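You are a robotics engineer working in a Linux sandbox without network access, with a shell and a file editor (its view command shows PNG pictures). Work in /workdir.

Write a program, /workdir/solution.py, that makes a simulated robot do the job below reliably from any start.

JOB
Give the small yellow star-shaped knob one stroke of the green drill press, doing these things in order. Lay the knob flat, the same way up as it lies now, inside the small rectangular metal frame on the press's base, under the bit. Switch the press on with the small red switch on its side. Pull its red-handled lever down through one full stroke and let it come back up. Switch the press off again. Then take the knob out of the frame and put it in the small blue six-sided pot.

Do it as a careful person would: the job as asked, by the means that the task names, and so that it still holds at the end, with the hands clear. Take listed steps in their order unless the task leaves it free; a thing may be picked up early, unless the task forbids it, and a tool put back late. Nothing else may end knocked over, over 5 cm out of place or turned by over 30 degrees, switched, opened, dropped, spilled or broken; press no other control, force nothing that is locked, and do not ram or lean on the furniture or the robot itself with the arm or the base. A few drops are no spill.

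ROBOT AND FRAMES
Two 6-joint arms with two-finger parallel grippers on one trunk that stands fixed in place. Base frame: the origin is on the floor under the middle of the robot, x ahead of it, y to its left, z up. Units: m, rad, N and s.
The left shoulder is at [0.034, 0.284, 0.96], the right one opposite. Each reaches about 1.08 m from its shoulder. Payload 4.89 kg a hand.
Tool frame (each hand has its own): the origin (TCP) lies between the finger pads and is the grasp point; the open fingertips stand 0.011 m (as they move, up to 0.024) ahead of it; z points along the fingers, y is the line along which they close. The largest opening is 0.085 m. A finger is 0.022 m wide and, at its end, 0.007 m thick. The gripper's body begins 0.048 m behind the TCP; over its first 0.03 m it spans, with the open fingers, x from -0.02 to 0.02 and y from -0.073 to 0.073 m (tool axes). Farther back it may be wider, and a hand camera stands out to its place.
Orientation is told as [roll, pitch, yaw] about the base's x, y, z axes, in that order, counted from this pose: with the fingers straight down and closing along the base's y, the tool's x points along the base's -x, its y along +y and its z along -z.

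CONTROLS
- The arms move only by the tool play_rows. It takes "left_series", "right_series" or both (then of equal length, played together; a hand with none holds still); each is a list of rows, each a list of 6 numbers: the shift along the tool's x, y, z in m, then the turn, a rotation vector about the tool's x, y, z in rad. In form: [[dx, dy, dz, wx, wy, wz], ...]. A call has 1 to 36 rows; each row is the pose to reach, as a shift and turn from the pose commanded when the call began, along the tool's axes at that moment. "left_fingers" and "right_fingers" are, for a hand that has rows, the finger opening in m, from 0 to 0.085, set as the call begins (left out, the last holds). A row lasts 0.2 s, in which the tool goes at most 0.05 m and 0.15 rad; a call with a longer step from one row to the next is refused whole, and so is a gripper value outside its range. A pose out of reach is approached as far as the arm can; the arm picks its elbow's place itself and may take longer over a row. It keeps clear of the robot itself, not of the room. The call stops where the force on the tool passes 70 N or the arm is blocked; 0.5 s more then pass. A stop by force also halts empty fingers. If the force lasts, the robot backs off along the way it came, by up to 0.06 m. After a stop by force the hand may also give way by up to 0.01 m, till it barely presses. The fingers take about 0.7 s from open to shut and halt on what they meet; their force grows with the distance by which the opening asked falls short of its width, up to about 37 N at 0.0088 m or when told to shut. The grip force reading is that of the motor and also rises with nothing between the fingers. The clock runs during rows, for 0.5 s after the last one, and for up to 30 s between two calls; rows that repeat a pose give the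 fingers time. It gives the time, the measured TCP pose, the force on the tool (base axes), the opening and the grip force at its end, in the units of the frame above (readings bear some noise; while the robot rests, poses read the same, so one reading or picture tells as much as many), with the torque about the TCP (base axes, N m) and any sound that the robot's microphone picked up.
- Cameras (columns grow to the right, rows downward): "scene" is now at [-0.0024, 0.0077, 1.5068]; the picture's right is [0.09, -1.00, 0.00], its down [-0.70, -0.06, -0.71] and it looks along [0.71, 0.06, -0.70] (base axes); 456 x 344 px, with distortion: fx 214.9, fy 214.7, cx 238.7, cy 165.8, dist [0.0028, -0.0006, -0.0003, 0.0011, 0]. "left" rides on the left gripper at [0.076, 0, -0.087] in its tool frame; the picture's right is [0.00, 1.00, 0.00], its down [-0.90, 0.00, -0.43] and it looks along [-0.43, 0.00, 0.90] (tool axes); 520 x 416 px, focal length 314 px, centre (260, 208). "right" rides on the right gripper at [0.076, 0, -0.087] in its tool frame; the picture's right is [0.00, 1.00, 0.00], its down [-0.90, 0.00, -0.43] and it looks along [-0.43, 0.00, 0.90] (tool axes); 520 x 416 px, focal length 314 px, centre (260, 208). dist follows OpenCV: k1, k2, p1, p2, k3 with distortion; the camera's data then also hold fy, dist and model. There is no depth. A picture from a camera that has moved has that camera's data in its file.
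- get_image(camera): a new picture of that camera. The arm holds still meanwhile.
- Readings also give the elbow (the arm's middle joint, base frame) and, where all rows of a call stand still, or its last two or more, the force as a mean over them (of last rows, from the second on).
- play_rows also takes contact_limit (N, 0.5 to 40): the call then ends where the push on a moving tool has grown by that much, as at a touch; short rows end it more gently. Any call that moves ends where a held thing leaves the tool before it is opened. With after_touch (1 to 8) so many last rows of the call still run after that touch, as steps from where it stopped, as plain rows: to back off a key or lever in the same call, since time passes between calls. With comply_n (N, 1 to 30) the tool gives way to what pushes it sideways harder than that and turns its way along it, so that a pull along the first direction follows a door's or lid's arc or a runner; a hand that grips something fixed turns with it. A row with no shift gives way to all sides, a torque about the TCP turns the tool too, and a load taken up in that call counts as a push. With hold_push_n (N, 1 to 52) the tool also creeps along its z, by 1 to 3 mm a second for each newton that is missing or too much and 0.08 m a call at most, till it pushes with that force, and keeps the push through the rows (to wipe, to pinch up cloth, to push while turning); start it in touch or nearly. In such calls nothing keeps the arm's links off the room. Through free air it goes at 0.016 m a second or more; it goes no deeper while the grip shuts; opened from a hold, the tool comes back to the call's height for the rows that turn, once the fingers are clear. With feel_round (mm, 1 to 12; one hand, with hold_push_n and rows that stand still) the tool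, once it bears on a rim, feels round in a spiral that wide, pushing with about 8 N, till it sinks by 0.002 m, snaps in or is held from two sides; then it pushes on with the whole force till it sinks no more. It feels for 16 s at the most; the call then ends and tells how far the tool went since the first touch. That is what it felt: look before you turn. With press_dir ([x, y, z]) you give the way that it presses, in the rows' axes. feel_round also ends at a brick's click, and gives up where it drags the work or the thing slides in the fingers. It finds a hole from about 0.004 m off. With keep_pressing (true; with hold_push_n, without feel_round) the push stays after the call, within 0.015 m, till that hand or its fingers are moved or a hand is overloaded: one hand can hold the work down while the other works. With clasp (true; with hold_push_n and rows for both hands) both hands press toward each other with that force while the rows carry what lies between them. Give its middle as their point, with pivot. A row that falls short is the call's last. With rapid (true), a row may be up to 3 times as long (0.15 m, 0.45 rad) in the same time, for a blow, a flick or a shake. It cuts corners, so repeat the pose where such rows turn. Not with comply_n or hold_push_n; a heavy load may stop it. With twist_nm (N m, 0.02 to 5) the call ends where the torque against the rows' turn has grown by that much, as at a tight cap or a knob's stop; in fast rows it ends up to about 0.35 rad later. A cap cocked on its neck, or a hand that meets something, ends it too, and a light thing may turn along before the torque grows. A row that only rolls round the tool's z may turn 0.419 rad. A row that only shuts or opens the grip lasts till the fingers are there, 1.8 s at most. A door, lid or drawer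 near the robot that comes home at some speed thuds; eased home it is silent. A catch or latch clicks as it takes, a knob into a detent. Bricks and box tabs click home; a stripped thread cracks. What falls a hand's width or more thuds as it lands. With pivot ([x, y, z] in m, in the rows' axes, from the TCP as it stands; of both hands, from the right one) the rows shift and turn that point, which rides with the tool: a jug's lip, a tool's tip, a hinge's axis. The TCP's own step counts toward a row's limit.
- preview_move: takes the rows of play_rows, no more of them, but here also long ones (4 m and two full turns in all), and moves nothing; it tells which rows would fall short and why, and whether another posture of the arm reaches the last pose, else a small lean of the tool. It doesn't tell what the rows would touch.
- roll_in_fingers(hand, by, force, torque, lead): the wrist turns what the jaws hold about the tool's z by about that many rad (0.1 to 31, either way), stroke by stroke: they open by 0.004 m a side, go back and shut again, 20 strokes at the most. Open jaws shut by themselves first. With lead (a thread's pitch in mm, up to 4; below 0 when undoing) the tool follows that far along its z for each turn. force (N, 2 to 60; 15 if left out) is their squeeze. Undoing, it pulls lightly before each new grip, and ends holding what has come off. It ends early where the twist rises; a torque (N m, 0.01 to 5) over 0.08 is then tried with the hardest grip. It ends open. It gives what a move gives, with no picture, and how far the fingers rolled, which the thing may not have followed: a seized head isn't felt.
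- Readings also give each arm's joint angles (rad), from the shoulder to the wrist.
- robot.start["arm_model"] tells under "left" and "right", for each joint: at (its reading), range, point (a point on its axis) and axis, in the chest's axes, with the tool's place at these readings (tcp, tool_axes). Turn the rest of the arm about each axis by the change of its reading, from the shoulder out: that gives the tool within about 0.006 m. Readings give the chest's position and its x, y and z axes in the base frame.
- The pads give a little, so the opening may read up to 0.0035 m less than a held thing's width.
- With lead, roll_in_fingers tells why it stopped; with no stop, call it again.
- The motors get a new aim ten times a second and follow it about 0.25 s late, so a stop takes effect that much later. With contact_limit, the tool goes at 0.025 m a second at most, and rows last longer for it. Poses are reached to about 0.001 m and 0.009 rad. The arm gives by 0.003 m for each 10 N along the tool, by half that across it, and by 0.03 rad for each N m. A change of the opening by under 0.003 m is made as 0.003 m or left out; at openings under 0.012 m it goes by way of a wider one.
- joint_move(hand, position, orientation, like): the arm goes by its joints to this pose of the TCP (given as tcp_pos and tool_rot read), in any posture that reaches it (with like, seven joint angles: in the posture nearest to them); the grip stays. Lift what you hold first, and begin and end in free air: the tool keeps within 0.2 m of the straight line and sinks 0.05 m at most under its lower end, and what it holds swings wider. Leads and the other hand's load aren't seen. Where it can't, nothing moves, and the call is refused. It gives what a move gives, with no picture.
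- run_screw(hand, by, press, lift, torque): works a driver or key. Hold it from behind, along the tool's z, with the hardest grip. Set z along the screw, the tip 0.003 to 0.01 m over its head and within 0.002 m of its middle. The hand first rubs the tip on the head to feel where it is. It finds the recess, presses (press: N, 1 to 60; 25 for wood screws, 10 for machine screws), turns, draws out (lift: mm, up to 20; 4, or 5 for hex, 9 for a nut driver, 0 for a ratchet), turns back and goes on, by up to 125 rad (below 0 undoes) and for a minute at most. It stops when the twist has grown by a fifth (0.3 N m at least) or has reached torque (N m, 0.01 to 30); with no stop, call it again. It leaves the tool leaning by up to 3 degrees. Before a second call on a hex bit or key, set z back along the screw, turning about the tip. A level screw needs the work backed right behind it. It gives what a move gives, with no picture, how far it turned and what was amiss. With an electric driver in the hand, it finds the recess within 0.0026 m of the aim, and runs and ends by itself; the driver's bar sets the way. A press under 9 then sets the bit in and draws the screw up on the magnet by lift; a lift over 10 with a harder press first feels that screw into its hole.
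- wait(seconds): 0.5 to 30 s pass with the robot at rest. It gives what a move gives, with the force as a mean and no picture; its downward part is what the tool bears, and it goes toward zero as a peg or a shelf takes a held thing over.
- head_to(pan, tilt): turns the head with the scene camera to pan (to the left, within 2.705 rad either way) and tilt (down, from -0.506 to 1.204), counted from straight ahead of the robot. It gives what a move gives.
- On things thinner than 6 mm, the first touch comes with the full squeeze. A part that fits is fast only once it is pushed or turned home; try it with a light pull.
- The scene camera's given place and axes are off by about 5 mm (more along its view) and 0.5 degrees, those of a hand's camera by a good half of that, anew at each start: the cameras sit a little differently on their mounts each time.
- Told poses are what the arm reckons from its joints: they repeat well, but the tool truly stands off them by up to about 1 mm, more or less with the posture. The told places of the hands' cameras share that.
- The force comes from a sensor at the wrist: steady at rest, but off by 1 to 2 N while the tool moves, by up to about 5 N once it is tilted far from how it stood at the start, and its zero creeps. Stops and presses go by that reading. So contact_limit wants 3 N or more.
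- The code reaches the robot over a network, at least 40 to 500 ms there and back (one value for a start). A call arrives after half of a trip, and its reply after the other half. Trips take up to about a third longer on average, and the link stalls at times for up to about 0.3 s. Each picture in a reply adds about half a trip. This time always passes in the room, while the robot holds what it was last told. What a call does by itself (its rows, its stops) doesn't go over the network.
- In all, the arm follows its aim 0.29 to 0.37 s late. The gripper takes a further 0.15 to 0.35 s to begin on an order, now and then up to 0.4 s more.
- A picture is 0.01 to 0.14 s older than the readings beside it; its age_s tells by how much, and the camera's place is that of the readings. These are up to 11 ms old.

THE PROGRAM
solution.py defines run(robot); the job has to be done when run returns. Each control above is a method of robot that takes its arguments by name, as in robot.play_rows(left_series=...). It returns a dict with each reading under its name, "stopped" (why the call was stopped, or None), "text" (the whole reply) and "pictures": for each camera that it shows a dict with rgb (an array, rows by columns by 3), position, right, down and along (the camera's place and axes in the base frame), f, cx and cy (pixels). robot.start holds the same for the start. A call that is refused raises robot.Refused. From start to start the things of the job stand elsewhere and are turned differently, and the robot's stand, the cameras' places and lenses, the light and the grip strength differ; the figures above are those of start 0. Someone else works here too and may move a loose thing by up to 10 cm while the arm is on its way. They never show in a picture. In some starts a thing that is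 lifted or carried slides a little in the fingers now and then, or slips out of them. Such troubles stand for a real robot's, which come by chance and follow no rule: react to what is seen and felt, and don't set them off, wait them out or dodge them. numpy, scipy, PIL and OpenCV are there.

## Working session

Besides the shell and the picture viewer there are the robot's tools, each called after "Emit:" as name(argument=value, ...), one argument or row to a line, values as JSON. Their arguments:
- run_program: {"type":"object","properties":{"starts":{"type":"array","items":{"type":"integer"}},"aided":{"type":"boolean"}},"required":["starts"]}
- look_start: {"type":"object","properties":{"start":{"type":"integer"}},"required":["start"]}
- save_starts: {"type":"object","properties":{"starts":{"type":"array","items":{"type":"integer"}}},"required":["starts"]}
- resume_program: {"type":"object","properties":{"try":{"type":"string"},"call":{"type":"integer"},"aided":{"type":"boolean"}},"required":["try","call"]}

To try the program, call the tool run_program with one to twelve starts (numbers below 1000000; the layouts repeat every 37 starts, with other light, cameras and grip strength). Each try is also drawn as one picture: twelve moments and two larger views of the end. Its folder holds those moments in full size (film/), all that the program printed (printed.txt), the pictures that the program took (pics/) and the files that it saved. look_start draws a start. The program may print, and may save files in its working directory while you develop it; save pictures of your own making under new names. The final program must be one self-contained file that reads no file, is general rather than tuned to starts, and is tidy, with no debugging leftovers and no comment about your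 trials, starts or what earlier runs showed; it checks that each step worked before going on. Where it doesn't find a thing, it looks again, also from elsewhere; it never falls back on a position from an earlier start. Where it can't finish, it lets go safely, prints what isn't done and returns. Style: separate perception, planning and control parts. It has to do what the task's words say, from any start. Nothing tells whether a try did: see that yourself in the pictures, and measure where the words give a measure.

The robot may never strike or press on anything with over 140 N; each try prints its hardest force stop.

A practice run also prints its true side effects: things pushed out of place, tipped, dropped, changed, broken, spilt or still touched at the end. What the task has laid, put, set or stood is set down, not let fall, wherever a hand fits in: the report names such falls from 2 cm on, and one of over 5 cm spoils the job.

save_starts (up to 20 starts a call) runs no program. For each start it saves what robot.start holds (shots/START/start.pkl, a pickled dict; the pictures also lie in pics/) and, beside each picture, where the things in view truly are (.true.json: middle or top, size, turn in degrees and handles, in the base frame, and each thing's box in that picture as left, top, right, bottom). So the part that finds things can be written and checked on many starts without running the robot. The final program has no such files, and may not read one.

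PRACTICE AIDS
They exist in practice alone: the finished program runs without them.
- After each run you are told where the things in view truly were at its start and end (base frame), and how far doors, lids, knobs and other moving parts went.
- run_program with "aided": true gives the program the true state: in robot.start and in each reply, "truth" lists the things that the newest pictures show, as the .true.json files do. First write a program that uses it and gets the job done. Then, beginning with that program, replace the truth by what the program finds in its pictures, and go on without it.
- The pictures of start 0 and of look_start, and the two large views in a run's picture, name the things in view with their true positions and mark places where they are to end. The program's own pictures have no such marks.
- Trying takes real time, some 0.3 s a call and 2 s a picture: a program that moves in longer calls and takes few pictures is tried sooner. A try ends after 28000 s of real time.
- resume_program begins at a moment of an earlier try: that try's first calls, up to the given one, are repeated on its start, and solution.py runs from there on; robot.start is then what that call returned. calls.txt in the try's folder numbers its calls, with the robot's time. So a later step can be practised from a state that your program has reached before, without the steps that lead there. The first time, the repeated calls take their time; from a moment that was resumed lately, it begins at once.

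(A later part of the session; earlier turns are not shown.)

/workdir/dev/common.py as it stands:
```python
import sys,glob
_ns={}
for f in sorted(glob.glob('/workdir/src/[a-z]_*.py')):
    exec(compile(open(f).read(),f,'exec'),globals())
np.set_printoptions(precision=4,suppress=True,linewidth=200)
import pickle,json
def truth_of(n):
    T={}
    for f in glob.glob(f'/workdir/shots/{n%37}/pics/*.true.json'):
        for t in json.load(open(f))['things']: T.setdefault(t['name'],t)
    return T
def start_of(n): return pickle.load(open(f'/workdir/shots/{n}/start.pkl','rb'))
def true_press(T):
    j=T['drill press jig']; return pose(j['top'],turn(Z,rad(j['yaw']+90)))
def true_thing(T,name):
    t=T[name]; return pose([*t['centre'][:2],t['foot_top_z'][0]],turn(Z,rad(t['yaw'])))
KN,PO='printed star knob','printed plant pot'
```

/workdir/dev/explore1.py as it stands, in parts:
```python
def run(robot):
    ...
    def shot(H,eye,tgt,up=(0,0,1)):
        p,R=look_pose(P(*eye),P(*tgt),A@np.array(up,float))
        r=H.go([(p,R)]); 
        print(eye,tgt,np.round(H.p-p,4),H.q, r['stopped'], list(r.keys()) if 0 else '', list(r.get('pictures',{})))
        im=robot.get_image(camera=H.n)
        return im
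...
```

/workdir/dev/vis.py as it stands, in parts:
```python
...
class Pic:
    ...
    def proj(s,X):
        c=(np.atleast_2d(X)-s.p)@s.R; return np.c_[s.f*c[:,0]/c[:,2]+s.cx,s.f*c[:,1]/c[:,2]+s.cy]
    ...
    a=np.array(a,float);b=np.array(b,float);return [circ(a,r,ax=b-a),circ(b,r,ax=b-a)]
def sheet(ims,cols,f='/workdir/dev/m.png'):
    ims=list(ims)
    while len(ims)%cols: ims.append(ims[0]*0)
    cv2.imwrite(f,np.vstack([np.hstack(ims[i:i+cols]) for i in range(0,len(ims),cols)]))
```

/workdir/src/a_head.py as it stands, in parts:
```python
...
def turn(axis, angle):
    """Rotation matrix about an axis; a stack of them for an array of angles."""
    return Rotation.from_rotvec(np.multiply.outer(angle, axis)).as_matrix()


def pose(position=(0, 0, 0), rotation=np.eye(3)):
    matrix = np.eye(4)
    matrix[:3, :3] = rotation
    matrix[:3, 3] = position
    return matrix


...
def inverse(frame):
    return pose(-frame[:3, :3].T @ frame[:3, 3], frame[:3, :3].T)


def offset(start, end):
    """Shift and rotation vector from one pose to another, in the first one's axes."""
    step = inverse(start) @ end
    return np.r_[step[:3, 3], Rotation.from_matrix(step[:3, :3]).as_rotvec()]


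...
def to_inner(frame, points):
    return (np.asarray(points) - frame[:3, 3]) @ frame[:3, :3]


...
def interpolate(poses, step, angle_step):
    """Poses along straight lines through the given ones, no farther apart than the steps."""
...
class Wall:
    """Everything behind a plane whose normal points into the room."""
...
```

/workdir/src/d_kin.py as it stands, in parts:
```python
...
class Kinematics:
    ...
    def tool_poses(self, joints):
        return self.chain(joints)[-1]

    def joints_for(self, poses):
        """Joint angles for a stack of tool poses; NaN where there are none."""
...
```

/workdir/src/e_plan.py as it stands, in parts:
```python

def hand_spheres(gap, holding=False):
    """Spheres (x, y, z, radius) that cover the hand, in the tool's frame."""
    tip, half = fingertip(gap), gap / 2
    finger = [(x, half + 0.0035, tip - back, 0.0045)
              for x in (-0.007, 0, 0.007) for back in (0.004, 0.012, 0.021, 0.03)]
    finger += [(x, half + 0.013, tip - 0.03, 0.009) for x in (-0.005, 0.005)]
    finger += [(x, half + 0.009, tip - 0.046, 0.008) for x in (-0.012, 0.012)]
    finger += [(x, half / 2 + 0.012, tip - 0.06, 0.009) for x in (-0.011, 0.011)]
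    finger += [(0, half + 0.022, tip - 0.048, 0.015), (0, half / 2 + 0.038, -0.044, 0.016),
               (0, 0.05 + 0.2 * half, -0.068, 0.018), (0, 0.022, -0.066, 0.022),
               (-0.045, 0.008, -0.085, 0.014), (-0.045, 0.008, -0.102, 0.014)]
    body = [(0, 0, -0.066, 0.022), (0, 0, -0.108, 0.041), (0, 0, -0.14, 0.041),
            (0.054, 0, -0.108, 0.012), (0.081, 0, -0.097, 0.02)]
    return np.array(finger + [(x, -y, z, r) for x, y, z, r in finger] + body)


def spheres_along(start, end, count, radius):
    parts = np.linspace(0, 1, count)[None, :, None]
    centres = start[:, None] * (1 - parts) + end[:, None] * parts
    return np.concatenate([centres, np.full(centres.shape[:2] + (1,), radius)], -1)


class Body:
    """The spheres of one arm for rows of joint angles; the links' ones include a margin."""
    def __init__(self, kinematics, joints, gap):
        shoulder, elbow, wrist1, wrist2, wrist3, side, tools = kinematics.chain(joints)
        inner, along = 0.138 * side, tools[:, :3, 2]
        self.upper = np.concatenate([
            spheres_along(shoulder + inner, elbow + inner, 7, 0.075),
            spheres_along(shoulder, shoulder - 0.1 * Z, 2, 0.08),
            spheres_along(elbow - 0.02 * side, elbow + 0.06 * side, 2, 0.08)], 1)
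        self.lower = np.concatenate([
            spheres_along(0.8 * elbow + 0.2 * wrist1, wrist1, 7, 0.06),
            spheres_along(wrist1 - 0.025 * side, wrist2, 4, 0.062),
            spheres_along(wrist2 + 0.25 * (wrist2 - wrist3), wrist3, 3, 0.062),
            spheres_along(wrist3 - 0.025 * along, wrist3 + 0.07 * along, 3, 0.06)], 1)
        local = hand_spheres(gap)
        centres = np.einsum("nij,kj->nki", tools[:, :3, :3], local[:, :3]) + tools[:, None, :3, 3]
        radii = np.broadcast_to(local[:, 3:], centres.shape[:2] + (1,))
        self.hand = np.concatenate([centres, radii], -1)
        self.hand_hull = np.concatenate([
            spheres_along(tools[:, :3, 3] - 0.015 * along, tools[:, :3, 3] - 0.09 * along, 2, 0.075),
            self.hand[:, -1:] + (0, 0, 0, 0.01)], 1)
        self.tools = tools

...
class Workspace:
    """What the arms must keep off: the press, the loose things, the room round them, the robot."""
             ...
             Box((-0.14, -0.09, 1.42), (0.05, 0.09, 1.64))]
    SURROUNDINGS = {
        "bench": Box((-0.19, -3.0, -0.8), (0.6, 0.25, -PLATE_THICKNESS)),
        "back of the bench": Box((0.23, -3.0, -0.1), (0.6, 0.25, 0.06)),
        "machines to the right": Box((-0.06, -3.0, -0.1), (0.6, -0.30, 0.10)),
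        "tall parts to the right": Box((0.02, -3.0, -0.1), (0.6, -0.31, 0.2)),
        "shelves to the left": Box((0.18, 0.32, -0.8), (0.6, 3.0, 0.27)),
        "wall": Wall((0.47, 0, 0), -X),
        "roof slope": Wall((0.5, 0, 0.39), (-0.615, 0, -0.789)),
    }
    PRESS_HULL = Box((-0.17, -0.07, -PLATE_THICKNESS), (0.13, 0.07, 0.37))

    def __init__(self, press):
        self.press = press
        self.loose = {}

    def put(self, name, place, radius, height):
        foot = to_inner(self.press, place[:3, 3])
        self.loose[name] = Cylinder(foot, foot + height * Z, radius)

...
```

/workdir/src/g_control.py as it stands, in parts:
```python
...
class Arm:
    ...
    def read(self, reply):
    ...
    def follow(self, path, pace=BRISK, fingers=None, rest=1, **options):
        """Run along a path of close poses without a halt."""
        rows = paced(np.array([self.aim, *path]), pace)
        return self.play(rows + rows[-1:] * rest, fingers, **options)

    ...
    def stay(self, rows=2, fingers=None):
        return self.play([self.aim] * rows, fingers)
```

```bash
cd /workdir; python3 - <<'E'
s=open('src/e_plan.py').read()
old=s[s.index("        self.upper = np.concatenate(["):s.index("        local = hand_spheres(gap)")]
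new='''        self.upper = np.concatenate([
            spheres_along(shoulder + inner, elbow + inner, 7, 0.068),
            spheres_along(shoulder, shoulder - 0.1 * Z, 2, 0.07),
            spheres_along(elbow + 0.02 * side, elbow + 0.15 * side, 3, 0.068)], 1)
        self.lower = np.concatenate([
            spheres_along(0.85 * elbow + 0.15 * wrist1, wrist1, 7, 0.052),
            spheres_along(wrist1 - 0.018 * side, wrist2, 5, 0.05),
            spheres_along(wrist2 + 0.12 * (wrist2 - wrist3), wrist3, 4, 0.05),
            spheres_along(wrist3 - 0.018 * along, wrist3 + 0.075 * along, 4, 0.05)], 1)
'''
s=s.replace(old,new).replace('Wall((0.5, 0, 0.39)','Wall((0.5, 0, 0.4)')
s=s.replace("def hand_spheres(gap, holding=False)","def hand_spheres(gap)")
s+='''
class Planner:
    """Checks and finds paths for one arm."""

    MARGIN = 0.02
    WEIGHTS = np.array([0.7, 0.7, 0.5, 0.3, 0.3, 0.12])

    def __init__(self, kinematics, workspace):
        self.kinematics, self.workspace = kinematics, workspace
        self.random = np.random.default_rng(0)

    def effort(self, first, second):
        return np.linalg.norm((first - second) * self.WEIGHTS, axis=-1)

    def check(self, poses, gap, ignore=(), other=None):
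        """Least gap and joint angles along straight lines through poses; no angles if out of reach."""
        joints = self.kinematics.joints_for(interpolate(poses, 0.008, 0.06))
        if np.isnan(joints).any() or np.abs(np.diff(joints, axis=0)).max(initial=0) > 0.4:
            return -np.inf, None
        body = Body(self.kinematics, joints, gap)
        return self.workspace.clearance(body, ignore, other).min(), joints

    def line(self, first, second):
        count = int(self.effort(first, second) / 0.012) + 2
        return np.linspace(first, second, count)

    def transit(self, start, goal, gap, other=None):
        """Joint angles along a free way from start to goal, or None."""
        def clearance(joints):
            return self.workspace.clearance(Body(self.kinematics, joints, gap), other=other)

        ends = np.array([start, goal])
        at_ends = clearance(ends) - 0.002

        def free(joints):
            reached = self.kinematics.joints_for(self.kinematics.tool_poses(joints))
            eased = at_ends + 0.1 * self.effort(joints[:, None], ends)
            enough = clearance(joints) >= np.minimum(self.MARGIN, eased.min(1))
            return enough & (np.abs(reached - joints).max(1) < 0.01)

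        def joined(first, second):
            return free(self.line(first, second)).all()

        straight = self.kinematics.joints_for(interpolate(self.kinematics.tool_poses(ends), 0.012, 0.06))
        if np.abs(np.diff(straight, axis=0)).max() < 0.15 and free(straight).all():
            return straight
        corners = [start, goal] if joined(start, goal) else self.search(start, goal, free)
        if corners is None:
            return None
        for _ in range(40 if len(corners) > 2 else 0):
            corners = self.shortened(corners, joined)
        return np.vstack([self.line(a, b) for a, b in zip(corners[:-1], corners[1:])])

    def search(self, start, goal, free):
        """Grow a tree from each end until the two meet."""
        low = np.maximum(np.minimum(start, goal) - 0.7, self.kinematics.low)
        high = np.minimum(np.maximum(start, goal) + 0.7, self.kinematics.high)

        def grow(tree, target, reach):
            branch = min(tree, key=lambda b: self.effort(b[-1], target))
            way = self.line(branch[-1], target)[:reach]
            good = int(np.argmin(np.r_[free(way), False]))
            if good > 2 or good == len(way):
                tree.append(branch + [way[good - 1]])
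                return tree[-1]
            return branch

        trees = [[start]], [[goal]]
        for attempt in range(500):
            tip = grow(trees[attempt % 2], self.random.uniform(low, high), 20)
            met = grow(trees[1 - attempt % 2], tip[-1], None)
            if np.allclose(met[-1], tip[-1]):
                return (met + tip[-2::-1]) if attempt % 2 else (tip + met[-2::-1])
        return None

    def shortened(self, corners, joined):
        """Try to cut across between two random places of a path."""
        if len(corners) < 3:
            return corners
        i, j = np.sort(self.random.choice(len(corners) - 1, 2, replace=False))
        if joined(corners[i], corners[j + 1]):
            return corners[:i + 1] + corners[j + 1:]
        a, b = (corners[k] + self.random.random() * (corners[k + 1] - corners[k]) for k in (i, j))
        return corners[:i + 1] + [a, b] + corners[j + 1:] if joined(a, b) else corners


def leaning(azimuth, tilt):
    """Tool axes with the fingers pointing down and toward the azimuth, the camera underneath."""
    return turn(Z, azimuth) @ turn(Y, -tilt) @ FINGERS_DOWN


CAMERA_MOUNT = pose((0.076, 0, -0.087), turn(Y, -0.4445) @ turn(Z, np.pi / 2))


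def viewing(target, distance, azimuth, slant, roll=0.0):
    """The tool pose whose camera looks at a target along an azimuth, slanted from straight down."""
    rotation = leaning(azimuth, slant) @ turn(Z, np.pi / 2 + roll)
    return pose(target - distance * rotation[:, 2], rotation) @ inverse(CAMERA_MOUNT)

'''
open('src/e_plan.py','w').write(s)
E
cat > dev/exp2.py <<'E'
import sys; sys.path.insert(0,'/workdir/dev')
from common import *
class Rig:
    def __init__(s,robot,n):
        s.robot=robot; s.T=truth_of(n); s.P=true_press(s.T); s.W=Workspace(s.P)
        s.W.put('pot',true_thing(s.T,PO),POT_RADIUS,POT_HEIGHT); s.W.put('knob',true_thing(s.T,KN),0.021,KNOB_HEIGHT)
        s.arms={h:Arm(robot,h) for h in('left','right')}; s.pl={h:Planner(a.kinematics,s.W) for h,a in s.arms.items()}
    def other(s,h):
        o=s.arms['left' if h=='right' else 'right']; return Body(o.kinematics,o.joints,o.gap)
    def move(s,h,G,need=0.005,fingers=None):
        a=s.arms[h]; c,q=s.pl[h].check([G],a.gap,other=s.other(h))
        if c<need: print('skip',c); return False
        way=s.pl[h].transit(a.joints,q[0],a.gap,s.other(h))
        if way is None: print('no way'); return False
        a.follow(a.kinematics.tool_poses(way)[1:-1].tolist()+[G],fingers=fingers,rest=2); print(h,'c=%.3f'%c,len(way),offset(G,a.pose),a.stopped); return True
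    def pic(s,h,tag=''):
        r=s.robot.get_image(camera=h); p=r['pictures'][h]
        s.k=getattr(s,'k',0)+1
        a=s.arms.get(h)
        pickle.dump(dict(pic=p,tool=None if a is None else a.pose,gap=None if a is None else a.gap,tag=tag,truth=r.get('truth'),tools={k:(v.pose,v.gap) for k,v in s.arms.items()}),open(f'p{s.k:02d}_{h}_{tag}.pkl','wb'))
        if a is not None: print('   cam',offset(a.pose@CAMERA_MOUNT,pose(p['position'],np.array([p['right'],p['down'],p['along']]).T)))
        return r
E
cat > solution.py <<'E'
import sys; sys.path.insert(0,'/workdir/dev')
from exp2 import *
def run(robot):
    g=Rig(robot,35);P=g.P
    def shot(h,t,d,az,sl,roll=0,tag='v'):
        if g.move(h,P@viewing(np.array(t),d,rad(az),rad(sl),rad(roll))): g.pic(h,tag)
    g.move('left',pose([0.3,0.45,1.15],FINGERS_DOWN))
    k=to_inner(P,true_thing(g.T,KN)[:3,3]); p=to_inner(P,true_thing(g.T,PO)[:3,3])
    shot('right',(0,0,0),0.4,0,35)
    shot('right',(0,0,0),0.25,0,40)
    shot('right',(0,0,0),0.25,50,35)
    shot('right',(0,0,0),0.25,-50,35)
    shot('right',(0,0,0),0.2,0,65)
    shot('right',(0.03,0,0.17),0.38,0,80)
    shot('right',(0.03,0,0.2),0.33,55,70)
    shot('right',(0.03,0,0.25),0.25,90,70)
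    shot('right',k,0.17,0,25,tag='k')
    shot('right',k,0.17,0,70,tag='k')
    shot('right',k,0.17,30,45,tag='k')
    g.move('right',pose([0.35,-0.45,1.15],FINGERS_DOWN))
    shot('left',(0,0,0),0.25,0,40)
    shot('left',(0,0,0),0.25,-70,35)
    shot('left',(0,0,0),0.25,30,35)
    shot('left',(0.03,0,0.17),0.36,-85,85)
    shot('left',(0.07,0.03,0.175),0.17,-85,85)
    shot('left',(0.07,0.03,0.175),0.2,-30,85)
    shot('left',p,0.2,0,25,tag='p')
    shot('left',p,0.22,-20,65,tag='p')
    g.move('left',pose([0.42,0.15,1.12],FINGERS_DOWN@turn(Z,0)),fingers=0.016)
    for az in (90,):
      if g.move('right',viewing(np.array([0.42,0.15,1.17]),0.28,rad(az),rad(85))): g.pic('right','g')
    g.move('left',pose([0.42,0.15,1.12],FINGERS_DOWN@turn(Z,np.pi/2)),fingers=0.016); g.pic('right','g'); g.pic('left','f')
    g.arms['left'].stay(5,0.035); g.pic('right','g')
    g.move('left',pose([0.42,0.15,1.12],FINGERS_DOWN@turn(Z,-np.pi/2))); g.pic('right','g')
E
```

```text
(no output)
```

Emit:
run_program(
  starts=[35],
  aided=true,
)

```text
start 35: the program ran to its end; ended at 79 s after 41 calls; force stops 0; side effects: none; picture: runs/005_start35/film.png
truly, at the start (base frame, m): printed star knob middle [0.705, -0.163, 0.752], turned 1.0 degrees; drill press jig top [0.635, -0.03, 0.76], turned -90.0 degrees; drill press power switch middle [0.717, 0.009, 0.935], slid to 0.0 (shut 0.0, open 0.014); drill press lever middle [0.626, -0.079, 1.029], turned to -0.0 degrees (shut 0.0, open 78.0); printed plant pot middle [0.618, 0.105, 0.768], turned -22.0 degrees; drill press ram middle [0.637, -0.03, 0.943], slid to -0.0 (shut 0.0, open 0.055); disc sander disc middle [0.684, -0.43, 0.84], turned to 0.0 degrees (shut 0.0, open 360.0)
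truly, at the end (base frame, m): printed star knob middle [0.705, -0.163, 0.752], turned 1.0 degrees; drill press jig top [0.635, -0.03, 0.76], turned -90.0 degrees; drill press lever middle [0.626, -0.079, 1.029], turned to -0.0 degrees (shut 0.0, open 78.0); printed plant pot middle [0.618, 0.105, 0.768], turned -22.0 degrees; drill press ram middle [0.637, -0.03, 0.943], slid to -0.0 (shut 0.0, open 0.055); drill press chuck middle [0.635, -0.03, 0.861], turned to 0.0 degrees (shut 0.0, open 360.0)
truly, parts that move: drill press power switch slides from 0 (shut) to 14 (open) mm: 0 at the start, 0 to 0 on the way, 0 at the end; drill press lever turns from 0 (shut) to 78 (open) degrees: -0 at the start, -0 to -0 on the way, -0 at the end; drill press ram slides from 0 (shut) to 55 (open) mm: -0 at the start, -0 to -0 on the way, -0 at the end; disc sander disc turns from 0 (shut) to 360 (open) degrees: 0 at the start, 0 to 0 on the way, 0 at the end; drill press chuck turns from 0 (shut) to 360 (open) degrees: 0 at the start, 0 to 0 on the way, 0 at the end; blue model car front wheels turns from 0 (shut) to 360 (open) degrees: -0 at the start, -0 to -0 on the way, -0 at the end
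]
right c=0.016 14 [ 0.0004 -0.0001  0.0002  0.0025  0.0026 -0.0019] None
   cam [ 0.0013 -0.      0.0001 -0.0012  0.0005  0.0016]
skip -0.04194580327201673
skip -0.018640712065753656
right c=0.050 9 [ 0.     -0.0002 -0.0002 -0.0033 -0.     -0.0015] None
   cam [ 0.0016 -0.      0.0002 -0.0001 -0.0014  0.0017]
right c=0.043 22 [-0.      0.0002 -0.0002  0.0031 -0.0012  0.0029] None
   cam [ 0.0012 -0.0002  0.0002 -0.0011 -0.      0.002 ]
right c=0.050 20 [ 0.0003  0.0003  0.0006 -0.0016 -0.0008  0.0014] None
   cam [ 0.0007  0.0002  0.0013 -0.0027 -0.0002  0.0001]
right c=0.048 12 [ 0.      0.0003 -0.0001 -0.0021  0.0002 -0.0001] None
   cam [ 0.0001  0.0005  0.0014 -0.0015 -0.0014 -0.0003]
right c=0.034 46 [-0.0002 -0.0003  0.0001 -0.002   0.0018  0.003 ] None
   cam [ 0.0011  0.0001 -0.0002 -0.0003  0.001   0.001 ]
right c=0.021 15 [-0.0001 -0.0003  0.0001 -0.0008  0.0022 -0.0029] None
   cam [ 0.0016 -0.0004  0.0003 -0.0018 -0.0018  0.0022]
right c=0.039 13 [ 0.0002  0.0005 -0.0001 -0.0025  0.0039 -0.0013] None
   cam [ 0.0012  0.0001  0.0005 -0.0024 -0.0009  0.0011]
right c=0.050 48 [0.0004 0.0003 0.0003 0.     0.002  0.    ] None
left c=0.016 52 [ 0.0003 -0.0003 -0.0001 -0.0007  0.0026 -0.0029] None
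   cam [-0.     -0.0005  0.0005 -0.0013 -0.0001  0.0015]
skip -0.004219970467397312
skip -0.038419091190358384
left c=0.050 74 [-0.0004 -0.0001 -0.     -0.004   0.001   0.0018] None
   cam [ 0.0001 -0.0005  0.0001  0.0002 -0.0012  0.0008]
left c=0.038 16 [-0.0006 -0.0002 -0.0003 -0.004   0.001   0.0018] None
   cam [ 0.0001 -0.0006  0.0002  0.0002 -0.0012  0.0008]
left c=0.010 52 [-0.0002  0.0007  0.0001  0.0036 -0.003  -0.0008] None
   cam [-0.0003 -0.0005  0.0002 -0.0002 -0.0011  0.0024]
left c=0.028 46 [-0.0001 -0.0003 -0.0009  0.004  -0.0032  0.003 ] None
   cam [-0.0003 -0.0007  0.0002 -0.0021  0.0012  0.0016]
left c=0.050 14 [-0.      0.0003  0.0004 -0.0033  0.002  -0.0016] None
   cam [ 0.0001 -0.0004  0.0003 -0.0005  0.0002  0.0021]
left c=0.050 29 [ 0.0006 -0.0001 -0.0004  0.     -0.004   0.    ] None
right c=0.009 39 [-0.      0.0001  0.     -0.0027  0.002   0.0019] None
   cam [-0.0003  0.0001  0.0013 -0.002  -0.0017 -0.0017]
left c=0.009 18 [ 0.0001  0.     -0.0004  0.      0.     -0.0038] None
   cam [-0.0003  0.0001  0.0012 -0.0019 -0.0018 -0.0018]
   cam [-0.0001 -0.0003  0.0003  0.0023  0.0013  0.0015]
   cam [-0.0003  0.0001  0.0012 -0.0019 -0.0018 -0.0018]
skip -0.027453936660208258
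   cam [-0.0003  0.0001  0.0012 -0.0019 -0.0018 -0.0018]
```

```bash
cd /workdir/dev; ls ../runs/005_start35/*.pkl | xargs -n1 basename | tr '\n' ' '; cat >> vis.py <<'E'
class PP(Pic):
    def __init__(s,f,frame=None):
        s.D=pickle.load(open(f,'rb')) if isinstance(f,str) else f; d=s.D['pic']; s.im=np.ascontiguousarray(d['rgb'][...,::-1]); s.d=d
        s.p=np.array(d['position']); R=np.array([d['right'],d['down'],d['along']]).T
        u,_,v=np.linalg.svd(R); s.R=u@v
        s.f,s.cx,s.cy=d['f'],d['cx'],d['cy']
        if frame is not None:
            s.p=frame[:3,:3].T@(s.p-frame[:3,3]); s.R=frame[:3,:3].T@s.R
E
python3 - <<'E'
from vis import *
import glob,os
ims=[]
for f in sorted(glob.glob('../runs/005_start35/*.pkl')):
    p=PP(f); im=np.clip(p.im*1.4,0,255).astype(np.uint8); im=cv2.resize(im,None,fx=.7,fy=.7,interpolation=cv2.INTER_AREA); cv2.putText(im,os.path.basename(f),(3,14),0,.45,(0,255,255)); ims.append(im)
sheet(ims,5)
E
```

```text
p01_right_v.pkl p02_right_v.pkl p03_right_v.pkl p04_right_v.pkl p05_right_v.pkl p06_right_v.pkl p07_right_k.pkl p08_right_k.pkl p09_right_k.pkl p10_left_v.pkl p11_left_v.pkl p12_left_v.pkl p13_left_v.pkl p14_left_p.pkl p15_left_p.pkl p16_right_g.pkl p17_right_g.pkl p18_left_f.pkl p19_right_g.pkl p20_right_g.pkl 
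```

View /workdir/dev/m.png

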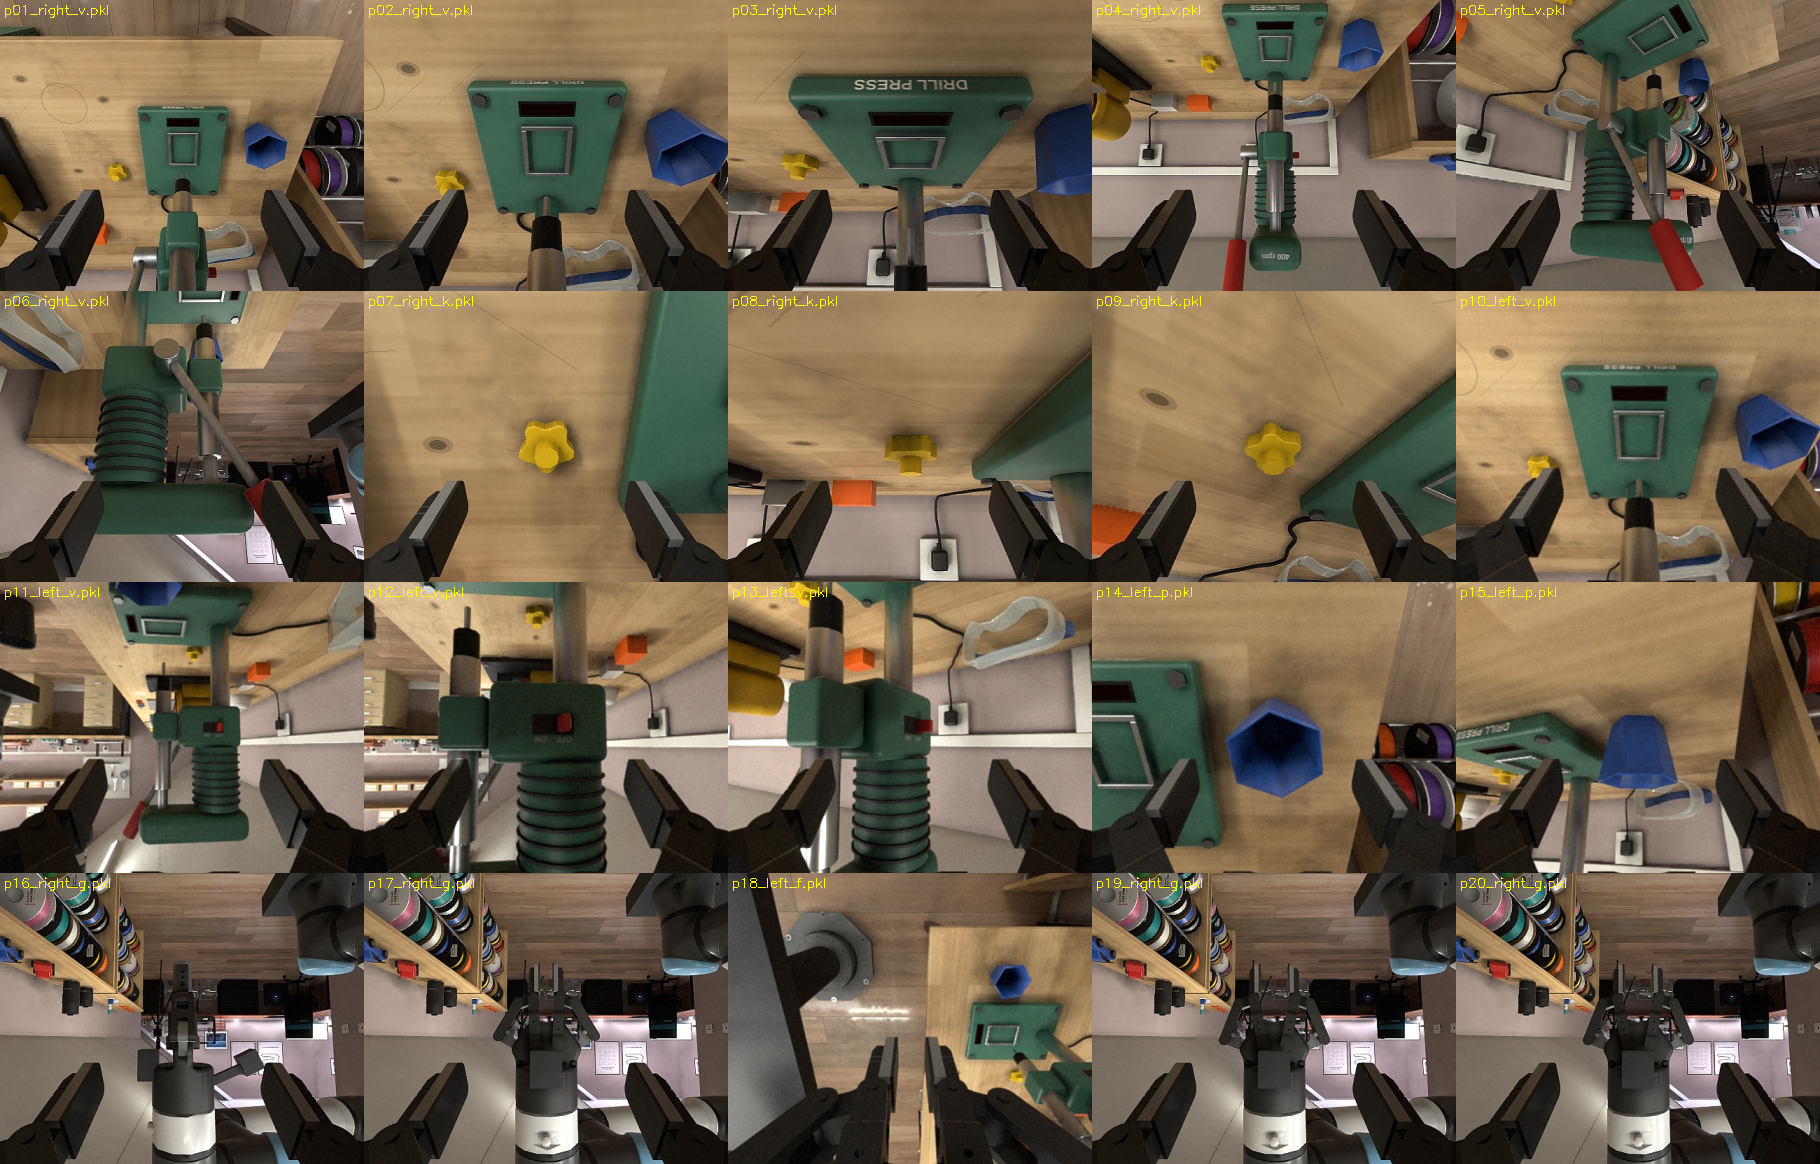

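```bash
cd /workdir/dev; cat >> vis.py <<'E'
def rect(p,o,ex,ey,xr,yr,res=0.0003,gamma=0.6,lines=(),st=0.02):
    xs=np.arange(xr[0],xr[1],res);ys=np.arange(yr[1],yr[0],-res)
    Xg=np.array(o)+xs[None,:,None]*np.array(ex)+ys[:,None,None]*np.array(ey)
    uv=(p.proj(Xg.reshape(-1,3))-0.5).reshape(len(ys),len(xs),2).astype(np.float32)
    im=cv2.remap(p.im,uv[...,0],uv[...,1],cv2.INTER_CUBIC); im=(255*(im/255.)**gamma).astype(np.uint8)
    for a in np.arange(np.ceil(xr[0]/st)*st,xr[1],st):
        x=int((a-xr[0])/res); im[::6,x]=(0,255,255); cv2.putText(im,'%d'%round(a*1000),(x-8,12),0,.35,(0,255,255))
    for a in np.arange(np.ceil(yr[0]/st)*st,yr[1]-1e-6,st):
        y=min(int((yr[1]-a)/res),len(ys)-1); im[y,::6]=(0,255,255); cv2.putText(im,'%d'%round(a*1000),(0,y),0,.35,(0,255,255))
    for c in lines: cv2.circle(im,(int((c[0]-xr[0])/res),int((yr[1]-c[1])/res)),int(c[2]/res),(255,0,255))
    return im
E
python3 - <<'E'
from vis import *
import common as C
d='../runs/005_start35/'
ims=[]
f=d+'p16_right_g.pkl';D=pickle.load(open(f,'rb'));p=PP(f,D['tools']['left'][0]); S=C.hand_spheres(0.016)
ims.append(rect(p,(0,0,0),(1,0,0),(0,0,1),(-0.075,0.105),(-0.15,0.04),lines=S[:,[0,2,3]]))
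f=d+'p17_right_g.pkl';D=pickle.load(open(f,'rb'));p=PP(f,D['tools']['left'][0]);print(D['tools']['left'][1],p.p)
ims.append(rect(p,(0,0,0),(0,1,0),(0,0,1),(-0.09,0.09),(-0.15,0.04),lines=S[:,[1,2,3]]))
f=d+'p19_right_g.pkl';D=pickle.load(open(f,'rb'));p=PP(f,D['tools']['left'][0]);print(D['tools']['left'][1])
ims.append(rect(p,(0,0,0),(0,1,0),(0,0,1),(-0.09,0.09),(-0.15,0.04)))
ims=[cv2.resize(i,(600,633)) for i in ims]
sheet(ims,3)
E
```

```text
0.0161 [-0.2779 -0.0008 -0.0742]
0.0347
```

View /workdir/dev/m.png

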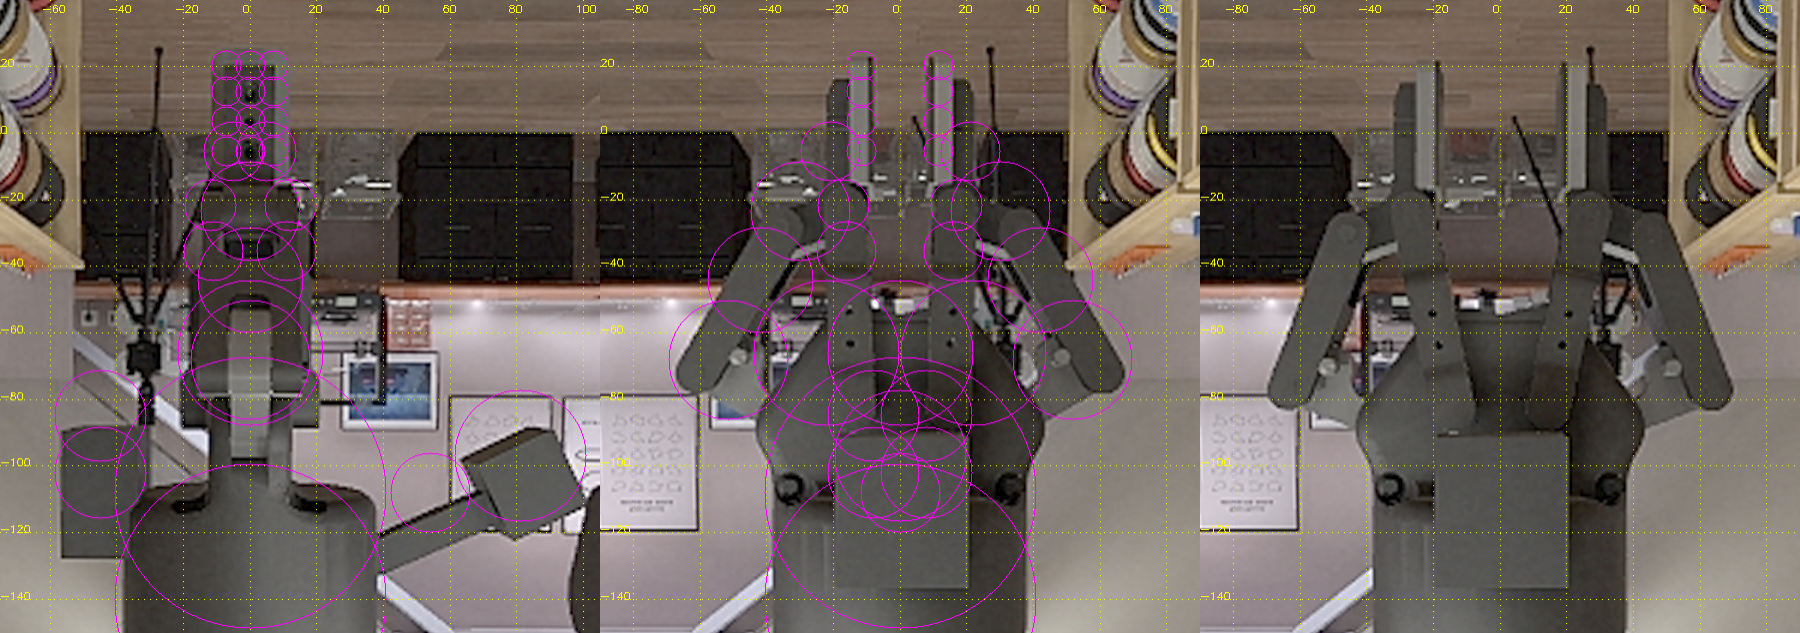

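```bash
cd /workdir/dev; python3 - <<'E'
from vis import *
import common as C
d='../runs/005_start35/'
P=C.true_press(C.truth_of(35))
g=lambda n:PP(d+n+'.pkl',P)
a=rect(g('p11_left_v'),(0,0,0),(1,0,0),(0,0,1),(-0.09,0.15),(-0.03,0.39),res=0.0005)
b=rect(g('p04_right_v'),(0,0,0),(0,-1,0),(0,0,1),(-0.09,0.09),(-0.03,0.39),res=0.0005)
c=rect(g('p06_right_v'),(0,-0.05,0),(1,0,0),(0,0,1),(-0.09,0.15),(-0.03,0.39),res=0.0005)
e=rect(g('p12_left_v'),(0,0.032,0),(1,0,0),(0,0,1),(0.01,0.13),(0.12,0.225),res=0.00025,st=0.01)
f=rect(g('p13_left_v'),(0.078,0,0),(0,1,0),(0,0,1),(-0.04,0.08),(0.12,0.225),res=0.00025,st=0.01)
r=np.vstack([e[:420,:480],f[:420,:480]])
cv2.imwrite('m.png',np.hstack([x[:840] for x in (a,b,c,r)]))
E
```

```text
(no output)
```

View /workdir/dev/m.png

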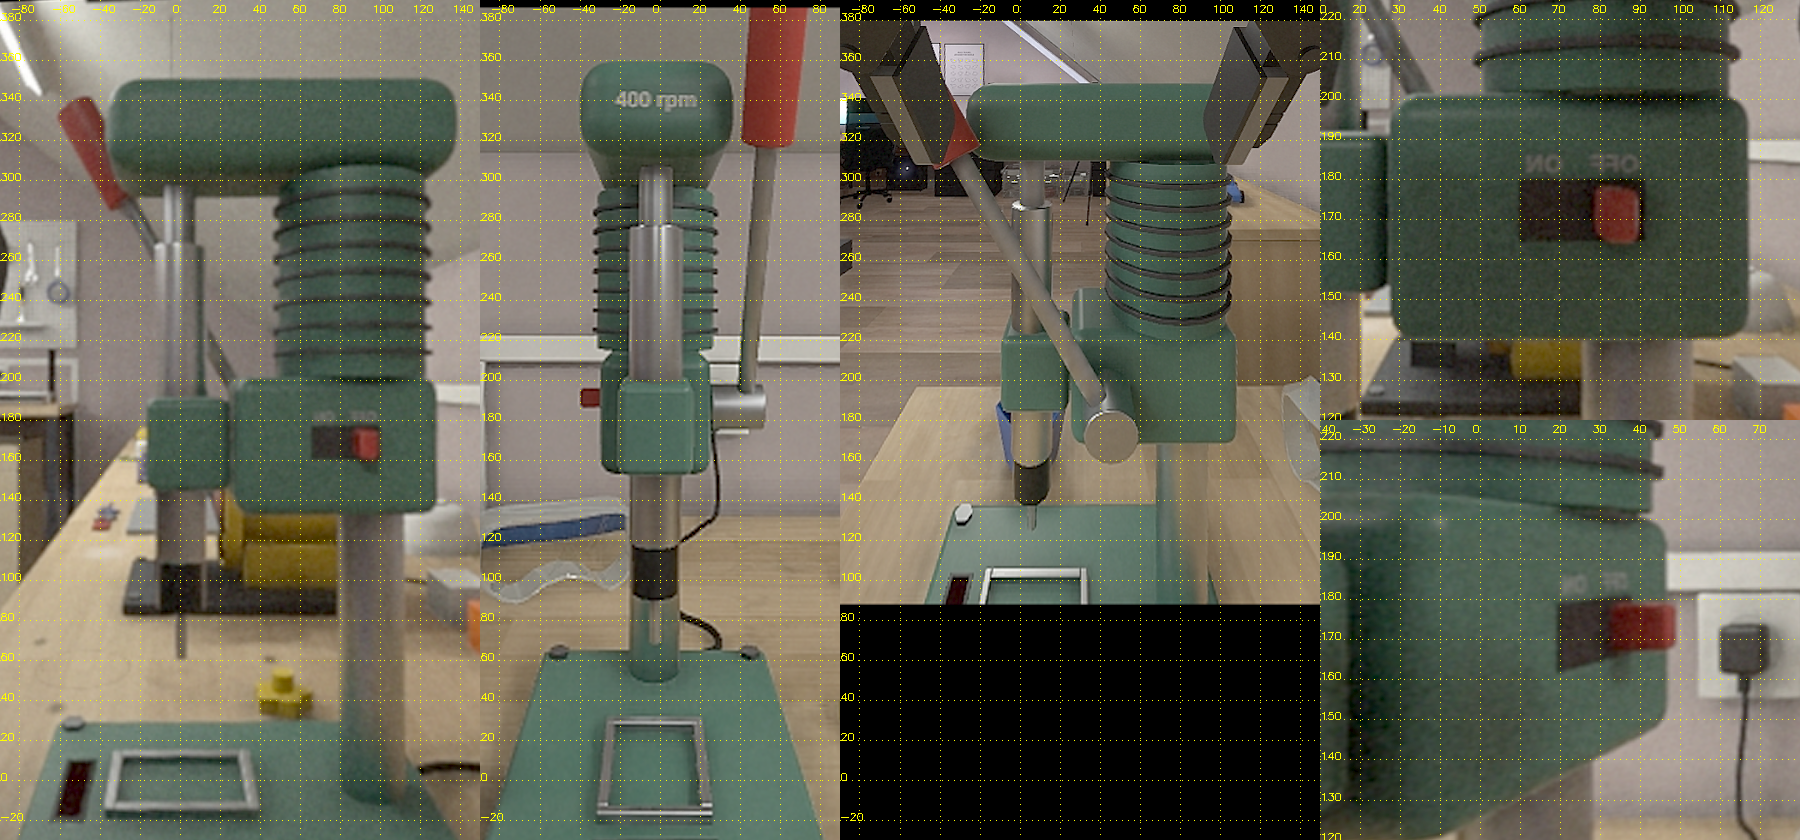

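```bash
cd /workdir/dev; python3 - <<'E'
from vis import *
import common as C
d='../runs/005_start35/'
P=C.true_press(C.truth_of(35))
g=lambda n:PP(d+n+'.pkl',P)
ims=[rect(g(n),(0,0,0.004),(1,0,0),(0,1,0),(-0.085,0.05),(-0.04,0.04),res=0.00022,gamma=0.7,st=0.01) for n in ('p01_right_v','p02_right_v','p03_right_v','p05_right_v','p10_left_v','p11_left_v')]
ims+=[rect(Pic(f'../runs/003_start35/pics/{n}.png',((0.635,-0.03,0.76),0)),(0,0,0.004),(1,0,0),(0,1,0),(-0.085,0.05),(-0.04,0.04),res=0.00022,gamma=0.7,st=0.01) for n in ('013_right','021_right','045_left')]
sheet(ims,3)
E
```

```text
(no output)
```

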